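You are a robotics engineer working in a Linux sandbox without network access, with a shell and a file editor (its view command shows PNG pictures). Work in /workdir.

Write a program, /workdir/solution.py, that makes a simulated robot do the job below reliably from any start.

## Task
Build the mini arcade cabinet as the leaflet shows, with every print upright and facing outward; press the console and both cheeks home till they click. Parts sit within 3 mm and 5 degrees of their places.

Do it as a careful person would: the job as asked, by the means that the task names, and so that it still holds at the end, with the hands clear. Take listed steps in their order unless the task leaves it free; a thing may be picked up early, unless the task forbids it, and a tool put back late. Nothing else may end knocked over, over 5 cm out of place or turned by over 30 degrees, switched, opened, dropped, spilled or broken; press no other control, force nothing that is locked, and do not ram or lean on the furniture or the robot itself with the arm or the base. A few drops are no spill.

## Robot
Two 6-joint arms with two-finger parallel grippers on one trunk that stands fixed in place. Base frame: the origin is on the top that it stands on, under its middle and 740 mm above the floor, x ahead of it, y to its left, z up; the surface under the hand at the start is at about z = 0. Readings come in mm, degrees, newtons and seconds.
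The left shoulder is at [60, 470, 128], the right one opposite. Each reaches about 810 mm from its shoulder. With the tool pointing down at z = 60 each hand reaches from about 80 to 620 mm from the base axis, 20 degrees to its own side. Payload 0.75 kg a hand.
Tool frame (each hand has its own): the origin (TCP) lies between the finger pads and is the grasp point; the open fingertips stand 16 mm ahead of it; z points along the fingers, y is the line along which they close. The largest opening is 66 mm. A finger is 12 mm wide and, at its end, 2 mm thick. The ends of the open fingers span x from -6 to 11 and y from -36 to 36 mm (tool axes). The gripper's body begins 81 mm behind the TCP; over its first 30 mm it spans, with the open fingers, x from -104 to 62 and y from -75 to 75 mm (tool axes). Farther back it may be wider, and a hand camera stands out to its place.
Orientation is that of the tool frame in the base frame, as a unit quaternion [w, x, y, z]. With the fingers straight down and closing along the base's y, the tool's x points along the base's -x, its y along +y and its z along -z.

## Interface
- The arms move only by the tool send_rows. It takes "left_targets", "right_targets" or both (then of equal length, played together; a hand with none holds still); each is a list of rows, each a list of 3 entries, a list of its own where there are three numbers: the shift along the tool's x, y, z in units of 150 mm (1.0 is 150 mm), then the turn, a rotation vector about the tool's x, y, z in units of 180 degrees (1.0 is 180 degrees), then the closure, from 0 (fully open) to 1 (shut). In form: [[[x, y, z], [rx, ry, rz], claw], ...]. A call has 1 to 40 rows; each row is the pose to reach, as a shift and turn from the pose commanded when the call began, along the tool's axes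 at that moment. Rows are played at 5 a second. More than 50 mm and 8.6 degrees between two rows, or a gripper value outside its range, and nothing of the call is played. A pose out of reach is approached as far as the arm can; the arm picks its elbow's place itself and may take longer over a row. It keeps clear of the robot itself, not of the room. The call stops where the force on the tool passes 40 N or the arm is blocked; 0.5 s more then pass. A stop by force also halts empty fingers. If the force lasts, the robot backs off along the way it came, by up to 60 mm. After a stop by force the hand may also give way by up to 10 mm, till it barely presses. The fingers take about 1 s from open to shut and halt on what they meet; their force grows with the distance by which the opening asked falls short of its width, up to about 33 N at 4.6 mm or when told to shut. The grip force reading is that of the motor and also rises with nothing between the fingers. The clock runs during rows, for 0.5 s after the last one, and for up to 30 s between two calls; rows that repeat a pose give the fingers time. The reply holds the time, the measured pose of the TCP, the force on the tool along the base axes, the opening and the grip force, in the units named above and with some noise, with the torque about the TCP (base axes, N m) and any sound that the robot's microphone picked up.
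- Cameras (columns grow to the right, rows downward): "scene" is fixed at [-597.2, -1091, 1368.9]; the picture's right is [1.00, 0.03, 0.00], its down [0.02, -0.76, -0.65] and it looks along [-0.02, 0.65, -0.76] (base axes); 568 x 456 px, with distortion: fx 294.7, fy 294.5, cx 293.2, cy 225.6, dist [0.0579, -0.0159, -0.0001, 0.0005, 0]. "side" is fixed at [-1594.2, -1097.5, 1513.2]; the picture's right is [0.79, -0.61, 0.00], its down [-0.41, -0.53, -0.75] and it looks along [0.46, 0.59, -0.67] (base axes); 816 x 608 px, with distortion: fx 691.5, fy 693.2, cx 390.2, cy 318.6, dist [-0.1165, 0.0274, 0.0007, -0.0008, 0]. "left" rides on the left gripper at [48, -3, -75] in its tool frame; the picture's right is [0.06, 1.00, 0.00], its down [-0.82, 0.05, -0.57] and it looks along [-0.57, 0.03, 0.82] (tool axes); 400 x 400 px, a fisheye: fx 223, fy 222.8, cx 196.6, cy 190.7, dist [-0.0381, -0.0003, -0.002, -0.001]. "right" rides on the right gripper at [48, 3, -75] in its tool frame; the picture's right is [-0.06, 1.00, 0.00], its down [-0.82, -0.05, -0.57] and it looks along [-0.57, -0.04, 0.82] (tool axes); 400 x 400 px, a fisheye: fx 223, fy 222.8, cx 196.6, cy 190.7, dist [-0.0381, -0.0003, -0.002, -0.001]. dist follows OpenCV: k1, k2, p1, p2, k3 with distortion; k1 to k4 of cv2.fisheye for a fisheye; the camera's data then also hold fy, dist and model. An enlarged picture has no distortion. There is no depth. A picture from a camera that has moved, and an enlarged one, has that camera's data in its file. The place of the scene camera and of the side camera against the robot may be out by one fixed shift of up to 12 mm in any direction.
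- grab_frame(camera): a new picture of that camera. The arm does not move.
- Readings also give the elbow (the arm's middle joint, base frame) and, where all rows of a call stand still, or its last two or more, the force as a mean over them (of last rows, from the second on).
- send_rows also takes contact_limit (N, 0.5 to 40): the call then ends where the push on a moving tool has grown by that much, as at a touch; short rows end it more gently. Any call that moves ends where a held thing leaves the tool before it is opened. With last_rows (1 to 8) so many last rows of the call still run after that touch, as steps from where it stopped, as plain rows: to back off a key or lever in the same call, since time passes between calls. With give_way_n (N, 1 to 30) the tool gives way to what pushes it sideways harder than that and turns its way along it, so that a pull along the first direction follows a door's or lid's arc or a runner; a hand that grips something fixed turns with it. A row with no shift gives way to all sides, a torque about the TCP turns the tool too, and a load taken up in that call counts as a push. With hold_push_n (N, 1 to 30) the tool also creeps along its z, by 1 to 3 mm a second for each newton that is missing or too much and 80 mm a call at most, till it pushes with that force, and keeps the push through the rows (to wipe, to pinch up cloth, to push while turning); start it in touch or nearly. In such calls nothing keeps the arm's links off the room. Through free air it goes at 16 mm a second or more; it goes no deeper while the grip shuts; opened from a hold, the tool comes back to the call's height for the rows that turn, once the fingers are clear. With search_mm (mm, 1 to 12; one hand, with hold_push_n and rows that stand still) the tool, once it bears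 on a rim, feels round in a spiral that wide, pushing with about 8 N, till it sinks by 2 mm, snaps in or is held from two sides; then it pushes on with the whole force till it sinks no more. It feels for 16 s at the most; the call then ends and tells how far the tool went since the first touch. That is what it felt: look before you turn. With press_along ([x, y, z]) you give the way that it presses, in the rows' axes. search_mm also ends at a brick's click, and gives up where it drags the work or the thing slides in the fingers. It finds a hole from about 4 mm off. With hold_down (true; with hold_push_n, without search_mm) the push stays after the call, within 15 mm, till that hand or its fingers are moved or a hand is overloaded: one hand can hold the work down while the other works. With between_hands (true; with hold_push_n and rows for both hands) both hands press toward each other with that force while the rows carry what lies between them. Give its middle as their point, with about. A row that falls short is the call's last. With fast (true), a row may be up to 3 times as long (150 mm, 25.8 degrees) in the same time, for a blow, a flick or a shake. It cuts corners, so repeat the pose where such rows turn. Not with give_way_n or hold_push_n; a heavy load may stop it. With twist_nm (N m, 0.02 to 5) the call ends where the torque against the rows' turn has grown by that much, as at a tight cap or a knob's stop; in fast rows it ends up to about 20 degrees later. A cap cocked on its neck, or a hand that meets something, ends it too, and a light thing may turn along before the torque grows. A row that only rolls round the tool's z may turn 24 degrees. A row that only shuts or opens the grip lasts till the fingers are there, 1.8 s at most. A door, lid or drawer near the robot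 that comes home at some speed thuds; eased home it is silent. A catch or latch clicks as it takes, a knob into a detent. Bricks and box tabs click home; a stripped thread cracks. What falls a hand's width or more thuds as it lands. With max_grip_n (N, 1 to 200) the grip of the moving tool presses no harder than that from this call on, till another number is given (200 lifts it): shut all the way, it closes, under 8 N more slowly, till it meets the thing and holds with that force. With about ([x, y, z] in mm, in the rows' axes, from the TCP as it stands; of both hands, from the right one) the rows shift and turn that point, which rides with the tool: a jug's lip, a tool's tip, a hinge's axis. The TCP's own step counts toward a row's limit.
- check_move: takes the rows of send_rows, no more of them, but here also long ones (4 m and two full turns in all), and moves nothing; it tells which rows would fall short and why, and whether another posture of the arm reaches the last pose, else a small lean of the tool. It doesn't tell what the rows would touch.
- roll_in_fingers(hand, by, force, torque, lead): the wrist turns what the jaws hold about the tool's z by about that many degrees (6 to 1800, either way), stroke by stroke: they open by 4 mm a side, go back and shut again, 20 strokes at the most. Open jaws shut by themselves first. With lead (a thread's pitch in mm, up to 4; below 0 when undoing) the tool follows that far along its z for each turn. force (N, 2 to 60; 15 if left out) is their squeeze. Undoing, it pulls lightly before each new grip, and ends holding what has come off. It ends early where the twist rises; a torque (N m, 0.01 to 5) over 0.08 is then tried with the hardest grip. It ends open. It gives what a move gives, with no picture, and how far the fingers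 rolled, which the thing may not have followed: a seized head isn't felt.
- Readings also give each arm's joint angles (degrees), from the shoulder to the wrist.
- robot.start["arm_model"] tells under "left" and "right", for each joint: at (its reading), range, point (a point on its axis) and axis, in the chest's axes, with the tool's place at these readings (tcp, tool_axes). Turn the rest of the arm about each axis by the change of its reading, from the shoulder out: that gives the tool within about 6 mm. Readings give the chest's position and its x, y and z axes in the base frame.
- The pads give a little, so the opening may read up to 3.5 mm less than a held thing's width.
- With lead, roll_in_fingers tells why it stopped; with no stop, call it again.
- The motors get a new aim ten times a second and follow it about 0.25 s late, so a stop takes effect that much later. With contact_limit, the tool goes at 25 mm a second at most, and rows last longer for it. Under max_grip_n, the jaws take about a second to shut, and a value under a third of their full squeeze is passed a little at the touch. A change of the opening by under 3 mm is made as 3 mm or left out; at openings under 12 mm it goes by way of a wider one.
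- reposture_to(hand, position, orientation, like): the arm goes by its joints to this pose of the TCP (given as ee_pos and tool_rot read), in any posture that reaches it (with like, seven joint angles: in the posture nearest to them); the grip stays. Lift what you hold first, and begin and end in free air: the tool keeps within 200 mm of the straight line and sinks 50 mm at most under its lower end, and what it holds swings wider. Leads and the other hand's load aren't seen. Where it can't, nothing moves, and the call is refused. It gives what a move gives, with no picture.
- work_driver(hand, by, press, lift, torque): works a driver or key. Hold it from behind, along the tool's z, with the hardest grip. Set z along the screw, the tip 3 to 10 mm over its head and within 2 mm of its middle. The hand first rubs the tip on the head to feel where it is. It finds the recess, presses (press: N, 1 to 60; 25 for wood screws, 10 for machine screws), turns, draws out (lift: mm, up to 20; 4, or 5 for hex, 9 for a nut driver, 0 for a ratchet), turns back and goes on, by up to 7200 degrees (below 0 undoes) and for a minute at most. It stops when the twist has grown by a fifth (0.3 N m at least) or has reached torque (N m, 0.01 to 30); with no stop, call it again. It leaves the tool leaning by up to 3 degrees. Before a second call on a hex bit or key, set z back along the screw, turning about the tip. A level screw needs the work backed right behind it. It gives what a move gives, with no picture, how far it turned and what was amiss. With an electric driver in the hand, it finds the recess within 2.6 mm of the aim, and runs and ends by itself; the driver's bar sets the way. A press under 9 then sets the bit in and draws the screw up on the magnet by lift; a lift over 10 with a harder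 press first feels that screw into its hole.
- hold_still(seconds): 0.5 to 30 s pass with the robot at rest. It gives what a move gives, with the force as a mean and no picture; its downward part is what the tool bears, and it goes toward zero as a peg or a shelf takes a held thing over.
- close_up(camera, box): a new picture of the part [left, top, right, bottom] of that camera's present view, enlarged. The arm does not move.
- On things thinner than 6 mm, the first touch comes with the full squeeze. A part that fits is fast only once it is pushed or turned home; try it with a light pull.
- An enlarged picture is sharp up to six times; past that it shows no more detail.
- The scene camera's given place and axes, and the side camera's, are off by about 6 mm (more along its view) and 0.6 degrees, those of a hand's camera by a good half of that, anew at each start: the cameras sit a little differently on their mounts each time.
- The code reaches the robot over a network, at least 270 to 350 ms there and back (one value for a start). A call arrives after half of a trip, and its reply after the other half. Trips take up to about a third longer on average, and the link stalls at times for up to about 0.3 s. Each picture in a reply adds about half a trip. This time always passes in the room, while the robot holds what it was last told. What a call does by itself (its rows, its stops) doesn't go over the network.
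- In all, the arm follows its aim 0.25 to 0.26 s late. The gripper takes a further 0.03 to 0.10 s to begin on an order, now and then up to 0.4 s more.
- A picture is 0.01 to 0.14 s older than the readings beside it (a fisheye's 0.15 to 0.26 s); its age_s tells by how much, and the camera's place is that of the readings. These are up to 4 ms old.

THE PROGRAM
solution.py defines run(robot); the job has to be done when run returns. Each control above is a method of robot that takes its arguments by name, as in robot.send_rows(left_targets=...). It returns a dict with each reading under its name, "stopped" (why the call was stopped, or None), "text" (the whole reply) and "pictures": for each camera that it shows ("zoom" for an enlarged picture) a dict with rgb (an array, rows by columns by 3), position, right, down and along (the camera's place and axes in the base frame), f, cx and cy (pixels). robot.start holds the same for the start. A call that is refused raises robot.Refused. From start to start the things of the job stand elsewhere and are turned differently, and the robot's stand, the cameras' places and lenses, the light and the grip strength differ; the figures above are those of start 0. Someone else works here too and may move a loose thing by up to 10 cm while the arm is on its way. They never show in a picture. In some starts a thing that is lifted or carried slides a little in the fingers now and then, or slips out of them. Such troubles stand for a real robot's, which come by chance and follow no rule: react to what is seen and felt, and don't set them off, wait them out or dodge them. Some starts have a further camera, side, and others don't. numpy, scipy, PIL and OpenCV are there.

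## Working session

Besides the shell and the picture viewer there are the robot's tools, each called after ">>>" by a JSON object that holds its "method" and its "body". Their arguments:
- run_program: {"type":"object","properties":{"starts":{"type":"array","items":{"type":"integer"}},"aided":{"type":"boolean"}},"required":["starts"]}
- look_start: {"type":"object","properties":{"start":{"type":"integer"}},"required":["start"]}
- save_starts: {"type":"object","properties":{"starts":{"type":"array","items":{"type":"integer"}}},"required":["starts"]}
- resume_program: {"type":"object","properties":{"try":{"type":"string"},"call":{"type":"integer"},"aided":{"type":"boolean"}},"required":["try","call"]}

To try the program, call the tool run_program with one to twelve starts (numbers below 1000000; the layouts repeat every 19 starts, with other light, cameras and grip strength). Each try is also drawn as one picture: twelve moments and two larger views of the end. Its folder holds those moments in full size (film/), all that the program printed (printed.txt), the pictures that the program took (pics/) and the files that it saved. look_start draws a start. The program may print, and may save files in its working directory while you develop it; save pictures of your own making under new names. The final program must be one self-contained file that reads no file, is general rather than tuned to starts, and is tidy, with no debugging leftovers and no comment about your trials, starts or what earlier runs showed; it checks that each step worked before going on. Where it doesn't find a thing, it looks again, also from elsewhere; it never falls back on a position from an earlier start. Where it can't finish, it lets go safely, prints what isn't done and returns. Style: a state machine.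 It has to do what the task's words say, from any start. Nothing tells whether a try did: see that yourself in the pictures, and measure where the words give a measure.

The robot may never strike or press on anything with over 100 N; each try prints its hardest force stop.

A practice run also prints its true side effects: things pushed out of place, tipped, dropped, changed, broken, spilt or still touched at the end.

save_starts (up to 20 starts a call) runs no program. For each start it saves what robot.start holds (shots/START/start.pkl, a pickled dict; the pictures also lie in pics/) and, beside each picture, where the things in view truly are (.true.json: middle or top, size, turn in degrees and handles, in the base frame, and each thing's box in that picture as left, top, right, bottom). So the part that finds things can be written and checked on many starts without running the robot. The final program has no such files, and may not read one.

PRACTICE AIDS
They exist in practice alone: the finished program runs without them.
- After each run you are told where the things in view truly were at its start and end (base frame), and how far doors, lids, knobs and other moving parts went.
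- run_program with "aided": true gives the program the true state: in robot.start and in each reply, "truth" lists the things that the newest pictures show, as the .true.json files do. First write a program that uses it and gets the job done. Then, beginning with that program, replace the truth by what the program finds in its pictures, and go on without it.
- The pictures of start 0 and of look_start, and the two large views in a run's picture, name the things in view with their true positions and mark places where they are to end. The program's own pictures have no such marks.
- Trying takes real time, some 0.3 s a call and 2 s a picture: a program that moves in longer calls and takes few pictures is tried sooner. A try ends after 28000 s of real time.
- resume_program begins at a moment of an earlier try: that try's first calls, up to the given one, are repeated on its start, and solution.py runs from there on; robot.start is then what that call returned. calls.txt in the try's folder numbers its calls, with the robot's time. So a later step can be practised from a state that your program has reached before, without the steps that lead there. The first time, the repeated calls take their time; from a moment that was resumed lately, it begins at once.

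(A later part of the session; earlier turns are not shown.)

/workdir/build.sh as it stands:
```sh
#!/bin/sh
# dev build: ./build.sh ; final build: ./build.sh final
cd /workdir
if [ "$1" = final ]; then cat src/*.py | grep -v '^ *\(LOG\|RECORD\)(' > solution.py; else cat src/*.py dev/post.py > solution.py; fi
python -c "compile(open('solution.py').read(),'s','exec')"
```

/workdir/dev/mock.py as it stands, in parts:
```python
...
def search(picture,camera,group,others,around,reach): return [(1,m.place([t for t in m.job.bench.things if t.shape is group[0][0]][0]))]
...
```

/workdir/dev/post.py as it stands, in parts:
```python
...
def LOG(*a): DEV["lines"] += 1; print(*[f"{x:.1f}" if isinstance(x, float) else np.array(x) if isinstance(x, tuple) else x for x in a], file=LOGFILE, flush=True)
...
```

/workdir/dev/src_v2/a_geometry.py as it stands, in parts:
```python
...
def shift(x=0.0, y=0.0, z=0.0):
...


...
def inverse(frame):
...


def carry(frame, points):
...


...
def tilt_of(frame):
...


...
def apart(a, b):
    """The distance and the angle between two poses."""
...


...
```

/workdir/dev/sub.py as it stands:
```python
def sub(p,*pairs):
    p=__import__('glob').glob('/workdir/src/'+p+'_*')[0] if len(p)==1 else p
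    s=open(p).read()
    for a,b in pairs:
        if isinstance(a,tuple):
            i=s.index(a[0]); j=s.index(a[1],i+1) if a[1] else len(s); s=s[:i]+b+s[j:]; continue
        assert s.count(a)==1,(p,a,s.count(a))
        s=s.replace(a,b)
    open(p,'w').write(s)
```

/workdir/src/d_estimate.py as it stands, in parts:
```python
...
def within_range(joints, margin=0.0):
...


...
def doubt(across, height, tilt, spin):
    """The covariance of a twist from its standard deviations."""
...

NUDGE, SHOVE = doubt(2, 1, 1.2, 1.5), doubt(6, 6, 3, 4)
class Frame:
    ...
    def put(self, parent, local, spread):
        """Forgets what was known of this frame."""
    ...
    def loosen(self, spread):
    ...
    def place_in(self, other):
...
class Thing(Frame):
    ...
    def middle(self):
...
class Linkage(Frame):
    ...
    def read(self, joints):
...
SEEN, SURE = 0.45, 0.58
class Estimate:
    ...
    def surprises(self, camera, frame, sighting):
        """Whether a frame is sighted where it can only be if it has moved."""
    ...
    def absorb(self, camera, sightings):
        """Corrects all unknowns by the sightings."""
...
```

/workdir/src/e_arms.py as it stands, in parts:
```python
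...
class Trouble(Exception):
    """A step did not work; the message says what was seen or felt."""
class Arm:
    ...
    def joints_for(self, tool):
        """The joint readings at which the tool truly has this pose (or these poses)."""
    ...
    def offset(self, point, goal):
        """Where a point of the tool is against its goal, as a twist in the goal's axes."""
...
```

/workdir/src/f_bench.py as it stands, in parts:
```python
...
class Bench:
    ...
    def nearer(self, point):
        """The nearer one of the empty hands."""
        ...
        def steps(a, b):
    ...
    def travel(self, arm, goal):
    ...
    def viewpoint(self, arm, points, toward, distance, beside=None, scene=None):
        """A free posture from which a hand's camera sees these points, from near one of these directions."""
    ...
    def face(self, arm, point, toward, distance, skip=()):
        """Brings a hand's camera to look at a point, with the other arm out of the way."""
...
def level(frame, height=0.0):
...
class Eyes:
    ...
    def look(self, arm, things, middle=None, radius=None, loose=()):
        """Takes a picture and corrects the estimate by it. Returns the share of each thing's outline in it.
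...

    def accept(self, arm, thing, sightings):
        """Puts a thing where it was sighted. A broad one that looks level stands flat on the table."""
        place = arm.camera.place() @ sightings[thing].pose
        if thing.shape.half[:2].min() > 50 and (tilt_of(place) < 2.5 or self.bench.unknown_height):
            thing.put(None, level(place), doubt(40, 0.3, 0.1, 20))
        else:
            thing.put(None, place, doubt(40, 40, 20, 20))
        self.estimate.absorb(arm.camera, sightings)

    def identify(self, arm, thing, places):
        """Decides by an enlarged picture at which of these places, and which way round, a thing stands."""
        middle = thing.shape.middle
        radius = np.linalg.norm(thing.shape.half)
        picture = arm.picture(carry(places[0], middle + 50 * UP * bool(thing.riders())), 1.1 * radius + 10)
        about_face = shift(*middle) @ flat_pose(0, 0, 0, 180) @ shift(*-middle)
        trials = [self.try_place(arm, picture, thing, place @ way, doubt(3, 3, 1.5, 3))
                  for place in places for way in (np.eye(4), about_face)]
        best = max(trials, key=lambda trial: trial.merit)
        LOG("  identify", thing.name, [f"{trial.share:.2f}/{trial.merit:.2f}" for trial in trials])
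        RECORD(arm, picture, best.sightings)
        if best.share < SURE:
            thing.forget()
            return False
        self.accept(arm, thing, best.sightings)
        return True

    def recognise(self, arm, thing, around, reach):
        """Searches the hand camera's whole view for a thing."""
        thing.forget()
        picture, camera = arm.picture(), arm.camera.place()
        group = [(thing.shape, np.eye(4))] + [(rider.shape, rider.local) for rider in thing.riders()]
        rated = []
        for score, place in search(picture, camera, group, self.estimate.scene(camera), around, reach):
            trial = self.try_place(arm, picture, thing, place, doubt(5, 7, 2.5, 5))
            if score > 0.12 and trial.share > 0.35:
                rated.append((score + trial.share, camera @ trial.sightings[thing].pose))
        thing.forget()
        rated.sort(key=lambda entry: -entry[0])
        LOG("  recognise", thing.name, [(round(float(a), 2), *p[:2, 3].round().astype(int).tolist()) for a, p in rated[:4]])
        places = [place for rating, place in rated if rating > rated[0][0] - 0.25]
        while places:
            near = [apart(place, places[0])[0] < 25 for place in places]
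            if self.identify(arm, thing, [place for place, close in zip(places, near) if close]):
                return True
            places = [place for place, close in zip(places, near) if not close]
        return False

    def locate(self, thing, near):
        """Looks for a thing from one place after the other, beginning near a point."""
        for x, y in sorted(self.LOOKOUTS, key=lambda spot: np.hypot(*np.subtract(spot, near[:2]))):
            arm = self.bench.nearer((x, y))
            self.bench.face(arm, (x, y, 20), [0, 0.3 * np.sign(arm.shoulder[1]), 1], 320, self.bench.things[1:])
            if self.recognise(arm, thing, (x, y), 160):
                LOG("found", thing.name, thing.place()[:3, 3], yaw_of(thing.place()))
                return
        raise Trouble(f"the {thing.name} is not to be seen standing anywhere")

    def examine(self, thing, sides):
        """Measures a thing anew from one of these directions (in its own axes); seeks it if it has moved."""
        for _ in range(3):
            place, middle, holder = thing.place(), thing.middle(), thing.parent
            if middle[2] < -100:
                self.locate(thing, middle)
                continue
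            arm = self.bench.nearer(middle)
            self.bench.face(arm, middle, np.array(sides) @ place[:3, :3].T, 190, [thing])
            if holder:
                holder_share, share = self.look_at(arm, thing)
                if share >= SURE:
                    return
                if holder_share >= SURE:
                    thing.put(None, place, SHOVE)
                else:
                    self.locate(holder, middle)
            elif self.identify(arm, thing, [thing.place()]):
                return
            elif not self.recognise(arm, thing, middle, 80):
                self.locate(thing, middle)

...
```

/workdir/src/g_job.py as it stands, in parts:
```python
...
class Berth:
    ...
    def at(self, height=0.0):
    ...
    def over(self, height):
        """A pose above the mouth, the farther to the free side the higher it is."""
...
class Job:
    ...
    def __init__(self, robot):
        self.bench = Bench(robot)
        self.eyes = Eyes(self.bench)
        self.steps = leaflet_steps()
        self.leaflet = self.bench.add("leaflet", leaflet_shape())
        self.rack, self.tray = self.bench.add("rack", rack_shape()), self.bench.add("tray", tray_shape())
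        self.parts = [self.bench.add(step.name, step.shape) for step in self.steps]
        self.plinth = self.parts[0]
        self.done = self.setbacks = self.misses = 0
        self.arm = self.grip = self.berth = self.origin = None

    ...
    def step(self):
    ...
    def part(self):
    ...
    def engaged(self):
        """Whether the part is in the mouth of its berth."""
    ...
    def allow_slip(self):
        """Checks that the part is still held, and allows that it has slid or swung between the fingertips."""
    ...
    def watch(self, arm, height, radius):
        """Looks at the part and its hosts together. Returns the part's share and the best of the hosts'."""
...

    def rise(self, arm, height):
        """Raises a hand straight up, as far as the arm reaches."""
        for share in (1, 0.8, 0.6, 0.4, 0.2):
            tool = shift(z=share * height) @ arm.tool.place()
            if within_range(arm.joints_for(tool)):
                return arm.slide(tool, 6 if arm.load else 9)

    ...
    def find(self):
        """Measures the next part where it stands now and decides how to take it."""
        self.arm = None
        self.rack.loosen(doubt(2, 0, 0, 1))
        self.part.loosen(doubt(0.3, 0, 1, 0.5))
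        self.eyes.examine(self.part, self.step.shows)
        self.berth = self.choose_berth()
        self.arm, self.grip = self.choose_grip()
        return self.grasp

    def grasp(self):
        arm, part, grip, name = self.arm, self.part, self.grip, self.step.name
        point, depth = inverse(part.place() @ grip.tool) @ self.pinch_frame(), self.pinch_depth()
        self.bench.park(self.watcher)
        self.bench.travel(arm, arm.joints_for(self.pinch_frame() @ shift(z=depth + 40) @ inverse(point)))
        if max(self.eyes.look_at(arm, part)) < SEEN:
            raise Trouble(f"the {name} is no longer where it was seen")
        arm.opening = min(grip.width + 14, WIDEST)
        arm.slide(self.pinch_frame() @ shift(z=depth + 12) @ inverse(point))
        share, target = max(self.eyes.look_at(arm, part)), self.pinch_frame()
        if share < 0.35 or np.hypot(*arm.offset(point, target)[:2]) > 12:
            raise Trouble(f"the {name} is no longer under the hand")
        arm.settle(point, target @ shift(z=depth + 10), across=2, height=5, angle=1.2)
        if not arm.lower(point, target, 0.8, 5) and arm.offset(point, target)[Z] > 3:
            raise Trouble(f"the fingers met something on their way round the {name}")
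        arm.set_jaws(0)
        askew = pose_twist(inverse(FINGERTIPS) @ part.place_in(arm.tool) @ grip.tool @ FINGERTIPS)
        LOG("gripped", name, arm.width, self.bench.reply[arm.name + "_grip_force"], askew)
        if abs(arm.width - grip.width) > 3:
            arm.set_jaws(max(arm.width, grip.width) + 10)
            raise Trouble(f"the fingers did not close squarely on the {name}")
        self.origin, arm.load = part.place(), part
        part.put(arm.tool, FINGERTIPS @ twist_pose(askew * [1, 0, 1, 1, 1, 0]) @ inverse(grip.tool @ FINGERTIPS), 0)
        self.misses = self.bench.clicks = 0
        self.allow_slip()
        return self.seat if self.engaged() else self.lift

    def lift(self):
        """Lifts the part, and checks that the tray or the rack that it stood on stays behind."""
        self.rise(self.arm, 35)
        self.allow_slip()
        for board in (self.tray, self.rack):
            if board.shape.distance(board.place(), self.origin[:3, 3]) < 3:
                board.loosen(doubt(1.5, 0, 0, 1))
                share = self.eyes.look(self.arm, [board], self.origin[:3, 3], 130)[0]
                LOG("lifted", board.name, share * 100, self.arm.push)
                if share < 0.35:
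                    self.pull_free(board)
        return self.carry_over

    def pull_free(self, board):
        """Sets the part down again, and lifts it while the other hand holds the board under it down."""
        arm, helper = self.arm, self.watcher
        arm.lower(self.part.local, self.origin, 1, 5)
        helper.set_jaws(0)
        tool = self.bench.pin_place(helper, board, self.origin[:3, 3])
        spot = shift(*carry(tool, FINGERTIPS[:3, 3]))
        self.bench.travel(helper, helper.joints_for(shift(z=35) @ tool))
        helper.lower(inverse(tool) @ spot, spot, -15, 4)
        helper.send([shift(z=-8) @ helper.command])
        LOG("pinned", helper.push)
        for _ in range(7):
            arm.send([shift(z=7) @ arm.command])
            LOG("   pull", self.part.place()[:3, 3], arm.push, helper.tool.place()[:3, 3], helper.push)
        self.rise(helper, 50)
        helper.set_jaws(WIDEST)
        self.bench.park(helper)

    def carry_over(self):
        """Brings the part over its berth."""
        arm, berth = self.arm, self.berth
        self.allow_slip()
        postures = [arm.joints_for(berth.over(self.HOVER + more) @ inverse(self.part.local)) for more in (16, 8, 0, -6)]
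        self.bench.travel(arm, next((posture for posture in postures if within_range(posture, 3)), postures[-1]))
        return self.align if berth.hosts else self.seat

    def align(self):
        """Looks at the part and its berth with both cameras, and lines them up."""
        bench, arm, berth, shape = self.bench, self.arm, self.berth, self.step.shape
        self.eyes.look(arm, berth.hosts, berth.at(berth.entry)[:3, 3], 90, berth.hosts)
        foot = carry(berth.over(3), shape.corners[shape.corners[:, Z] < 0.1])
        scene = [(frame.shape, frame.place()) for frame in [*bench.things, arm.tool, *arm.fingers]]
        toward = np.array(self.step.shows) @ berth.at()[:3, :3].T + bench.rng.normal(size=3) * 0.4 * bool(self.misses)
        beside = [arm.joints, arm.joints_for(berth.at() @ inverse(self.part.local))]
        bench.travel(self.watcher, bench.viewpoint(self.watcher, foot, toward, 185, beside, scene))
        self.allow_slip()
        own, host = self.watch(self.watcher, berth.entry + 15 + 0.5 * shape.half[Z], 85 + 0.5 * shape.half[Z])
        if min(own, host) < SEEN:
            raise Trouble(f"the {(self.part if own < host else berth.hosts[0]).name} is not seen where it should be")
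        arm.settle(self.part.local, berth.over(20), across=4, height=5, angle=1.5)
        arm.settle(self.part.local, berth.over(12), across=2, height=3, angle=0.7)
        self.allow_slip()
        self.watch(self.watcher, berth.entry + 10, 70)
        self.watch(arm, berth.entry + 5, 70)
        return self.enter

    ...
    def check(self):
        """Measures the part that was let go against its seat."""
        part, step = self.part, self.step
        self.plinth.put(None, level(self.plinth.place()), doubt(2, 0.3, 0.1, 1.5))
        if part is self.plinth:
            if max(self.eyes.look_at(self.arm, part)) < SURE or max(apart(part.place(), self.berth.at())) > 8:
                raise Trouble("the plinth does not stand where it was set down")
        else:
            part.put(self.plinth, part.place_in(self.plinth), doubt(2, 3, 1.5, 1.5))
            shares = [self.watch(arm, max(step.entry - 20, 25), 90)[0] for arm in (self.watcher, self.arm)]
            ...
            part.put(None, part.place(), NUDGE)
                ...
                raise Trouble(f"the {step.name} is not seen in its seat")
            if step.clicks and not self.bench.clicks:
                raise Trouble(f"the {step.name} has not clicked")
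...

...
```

```bash
cd /workdir; export OMP_NUM_THREADS=1 OPENBLAS_NUM_THREADS=1
python - <<'E'
exec(open('/workdir/dev/sub.py').read())
sub('f',
('''        rated = []
        for score, place in search(picture, camera, group, self.estimate.scene(camera), around, reach):
''','''        taller = [(shape, frame) for shape, frame in self.estimate.scene(camera) if shape.half[2] > 10]
        rated = []
        for score, place in search(picture, camera, group, taller, around, reach):
'''),
(('    def accept(self','    def identify('),'''    def accept(self, arm, thing, sightings):
        """Puts a thing where it was sighted. A broad one that looks level stands flat on the table."""
        place = arm.camera.place() @ sightings[thing].pose
        if thing.shape.half[:2].min() > 50 and (tilt_of(place) < 2.5 or self.bench.unknown_height):
            thing.put(None, level(place), doubt(40, 0.3, 0.1, 20))
        else:
            thing.put(None, place, doubt(40, 40, 20, 20))
        if self.estimate.surprises(arm.camera, thing, sightings[thing]):
            thing.put(None, thing.place(), NUDGE)
        else:
            self.estimate.absorb(arm.camera, sightings)

'''),
('''    def examine(self, thing, sides):''','''    def review(self, things, point):
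        """Checks from above that those of the things near a point are still in their places; seeks those that are not."""
        near = [thing for thing in things if not thing.parent and np.linalg.norm(thing.middle() - point) < 200]
        if near:
            arm = self.bench.nearer(point)
            self.overlook(arm, np.mean([thing.middle() for thing in near], axis=0))
            for thing, share in zip(near, self.look(arm, near)):
                if share < SEEN:
                    self.locate(thing, thing.middle())

    def examine(self, thing, sides):'''),
('''            self.bench.face(arm, (x, y, 20), [0, 0.3 * np.sign(arm.shoulder[1]), 1], 320, self.bench.things[1:])
''','''            self.overlook(arm, (x, y, 20))
'''),
('''    def locate(self, thing, near):''','''    def overlook(self, arm, point):
        self.bench.face(arm, point, [0, 0.3 * np.sign(arm.shoulder[1]), 1], 320, self.bench.things[1:])

    def locate(self, thing, near):'''))
sub('g',
('''        self.eyes.examine(self.part, self.step.shows)
        self.berth''','''        self.eyes.review(self.parts[self.done + 1:], self.part.middle())
        self.eyes.examine(self.part, self.step.shows)
        self.berth'''),
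('''        self.misses = self.bench.clicks = 0
''','''        self.misses = 0
'''),
(('    def lift(self)','    def pull_free('),'''    def lift(self):
        """Lifts the part, and checks that the tray stays behind if the part stood on it."""
        tray, spot = self.tray, self.origin[:3, 3]
        on_tray = tray.shape.distance(tray.place(), spot) < 3
        before = self.eyes.look(self.arm, [tray], spot, 130, [tray])[0] if on_tray else 0
        self.rise(self.arm, 35)
        self.bench.clicks = 0
        self.allow_slip()
        if before >= SEEN:
            tray.loosen(doubt(1.5, 0, 0, 1))
            after = self.eyes.look(self.arm, [tray], spot, 130)[0]
            LOG("lifted", before * 100, after * 100, self.arm.push)
            if after < before / 2:
                self.pull_free(tray)
        return self.carry_over

'''),
(('    def carry_over(self)','        own, host = self.watch('),'''    def carry_over(self):
        """Brings the part over its berth, after the other hand has seen that the berth is still there."""
        arm, berth = self.arm, self.berth
        if berth.hosts:
            self.post_watcher()
            if max(self.eyes.look(self.watcher, berth.hosts, berth.at(berth.entry)[:3, 3], 100, berth.hosts)) < SEEN:
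                self.eyes.examine(self.plinth, self.steps[0].shows)
                self.post_watcher()
        self.allow_slip()
        self.bench.travel(arm, self.hover_posture())
        return self.align if berth.hosts else self.seat

    def align(self):
        """Looks at the part and its berth with both cameras, and lines them up."""
        arm, berth, shape = self.arm, self.berth, self.step.shape
        self.eyes.look(arm, berth.hosts, berth.at(berth.entry)[:3, 3], 90, berth.hosts)
        self.allow_slip()
'''),
('''    def rise(self, arm, height):''','''    def hover_posture(self):
        """The posture in which the working arm holds the part over its berth, as high as it can."""
        tools = [self.berth.over(self.HOVER + more) @ inverse(self.part.local) for more in (16, 8, 0, -6)]
        postures = self.arm.joints_for(np.array(tools))
        return next((posture for posture in postures if within_range(posture, 3)), postures[-1])

    def post_watcher(self):
        """Brings the other hand to where its camera will see the part enter its berth."""
        bench, arm, berth, shape = self.bench, self.arm, self.berth, self.step.shape
        foot = carry(berth.over(3), shape.corners[shape.corners[:, Z] < 0.1])
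        ahead = berth.over(self.HOVER) @ inverse(self.part.place())
        scene = [(thing.shape, thing.place()) for thing in bench.things if thing is not self.part]
        scene += [(frame.shape, ahead @ frame.place()) for frame in (self.part, arm.tool, *arm.fingers)]
        toward = np.array(self.step.shows) @ berth.at()[:3, :3].T + bench.rng.normal(size=3) * 0.4 * bool(self.misses)
        beside = [arm.joints, self.hover_posture(), arm.joints_for(berth.at() @ inverse(self.part.local))]
        bench.travel(self.watcher, bench.viewpoint(self.watcher, foot, toward, 185, beside, scene))

    def rise(self, arm, height):'''),
('''        return self.seat if self.engaged() else self.lift
''','''        if self.berth.hosts and self.engaged():
            self.post_watcher()
            return self.seat
        return self.lift
'''),
(('            part.put(self.plinth, part.place_in(self.plinth), doubt(2, 3, 1.5, 1.5))','            if step.clicks and not'),'''            let_go = self.offset()[Z]
            for height in (0, let_go) if let_go < 2 else (let_go, 0):
                part.put(self.plinth, shift(*step.seat) @ shift(z=height), doubt(0.7, 3, 0.7, 0.7))
                share = self.watch(self.watcher, max(step.entry - 20, 25), 90)[0]
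                distance, angle = apart(*(place @ shift(*step.shape.middle) for place in (part.place(), self.berth.at())))
                LOG("placed", step.name, let_go, self.offset(), distance, angle, share * 100)
                if share >= SURE:
                    break
            part.put(None, part.place(), NUDGE)
            if share < SEEN or distance > 2.5 or angle > 3:
                raise Trouble(f"the {step.name} is not seen in its seat")
'''))
E
./build.sh; (timeout 550 python dev/mock.py 19 27 28 30 20 21 22 > /tmp/m1.txt &  timeout 550 python dev/mock.py 32 36 23 33 24 25 26 > /tmp/m2.txt; wait); cat /tmp/m1.txt /tmp/m2.txt
```

```text
19 done 8 644 105 415 17 512 ['site [195.0   5.0] -76.0 [15.0 15.0 15.0 15.0 13.9 12.7 14.5 15.0] 22.8']
27 done 8 662 100 417 15 507 ['site [195.0  20.0] -76.0 [15.0 13.0 14.6 15.0 15.0 14.0 14.5  9.6] 25.5']
28 done 8 656 102 416 16 510 ['site [195.0   5.0] -76.0 [15.0 15.0 15.0 15.0 13.9 13.7 14.5 15.0] 17.5']
30 done 8 647 102 415 13 510 ['site [165.0  10.0] -76.0 [15.0 15.0 15.0 15.0 15.0 13.2 14.5 14.6] 35.5']
20 done 8 650 105 418 12 506 ['site [195.0   5.0] -76.0 [15.0 15.0 15.0 15.0 14.5 13.7 14.5 14.8] 16.6']
21 done 8 635 105 416 12 536 ['site [195.0  40.0] -76.0 [15.0 15.0 15.0  4.9 15.0  4.5  8.1 13.7] 36.5']
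22 done 8 639 102 416 12 495 ['site [195.0  10.0] -76.0 [15.0 15.0 15.0 15.0 15.0 13.7 14.5 14.5] 19.9']
32 done 8 623 102 413 16 516 ['site [195.0   5.0] -85.0 [15.0 15.0 15.0 15.0 14.0 10.4 14.5 15.0] 19.2']
36 done 8 650 105 415 15 508 ['site [195.0   5.0] -76.0 [15.0 15.0 15.0 15.0 14.3 13.7 14.5 14.5] 31.5']
23 done 8 639 102 416 16 519 ['site [195.0  30.0] -76.0 [15.0 15.0 15.0 15.0 15.0  9.4 15.0 14.1] 37.7']
33 done 8 650 102 416 13 501 ['site [195.0  20.0] -76.0 [15.0 15.0 15.0 15.0 15.0 14.1 14.5 14.5] 24.0']
24 done 8 639 105 416 12 512 ['site [195.0   5.0] -76.0 [15.0 15.0 15.0 15.0 14.0 12.2 14.5 14.6] 31.5']
25 done 8 659 105 417 11 503 ['site [180.0  15.0] -76.0 [15.0 15.0 15.0 15.0 15.0 14.1 14.5 15.0] 22.6']
26 done 8 653 102 418 12 514 ['site [180.0   5.0] -76.0 [15.0 15.0 15.0 15.0 15.0 10.6 14.5 15.0] 19.8']
```

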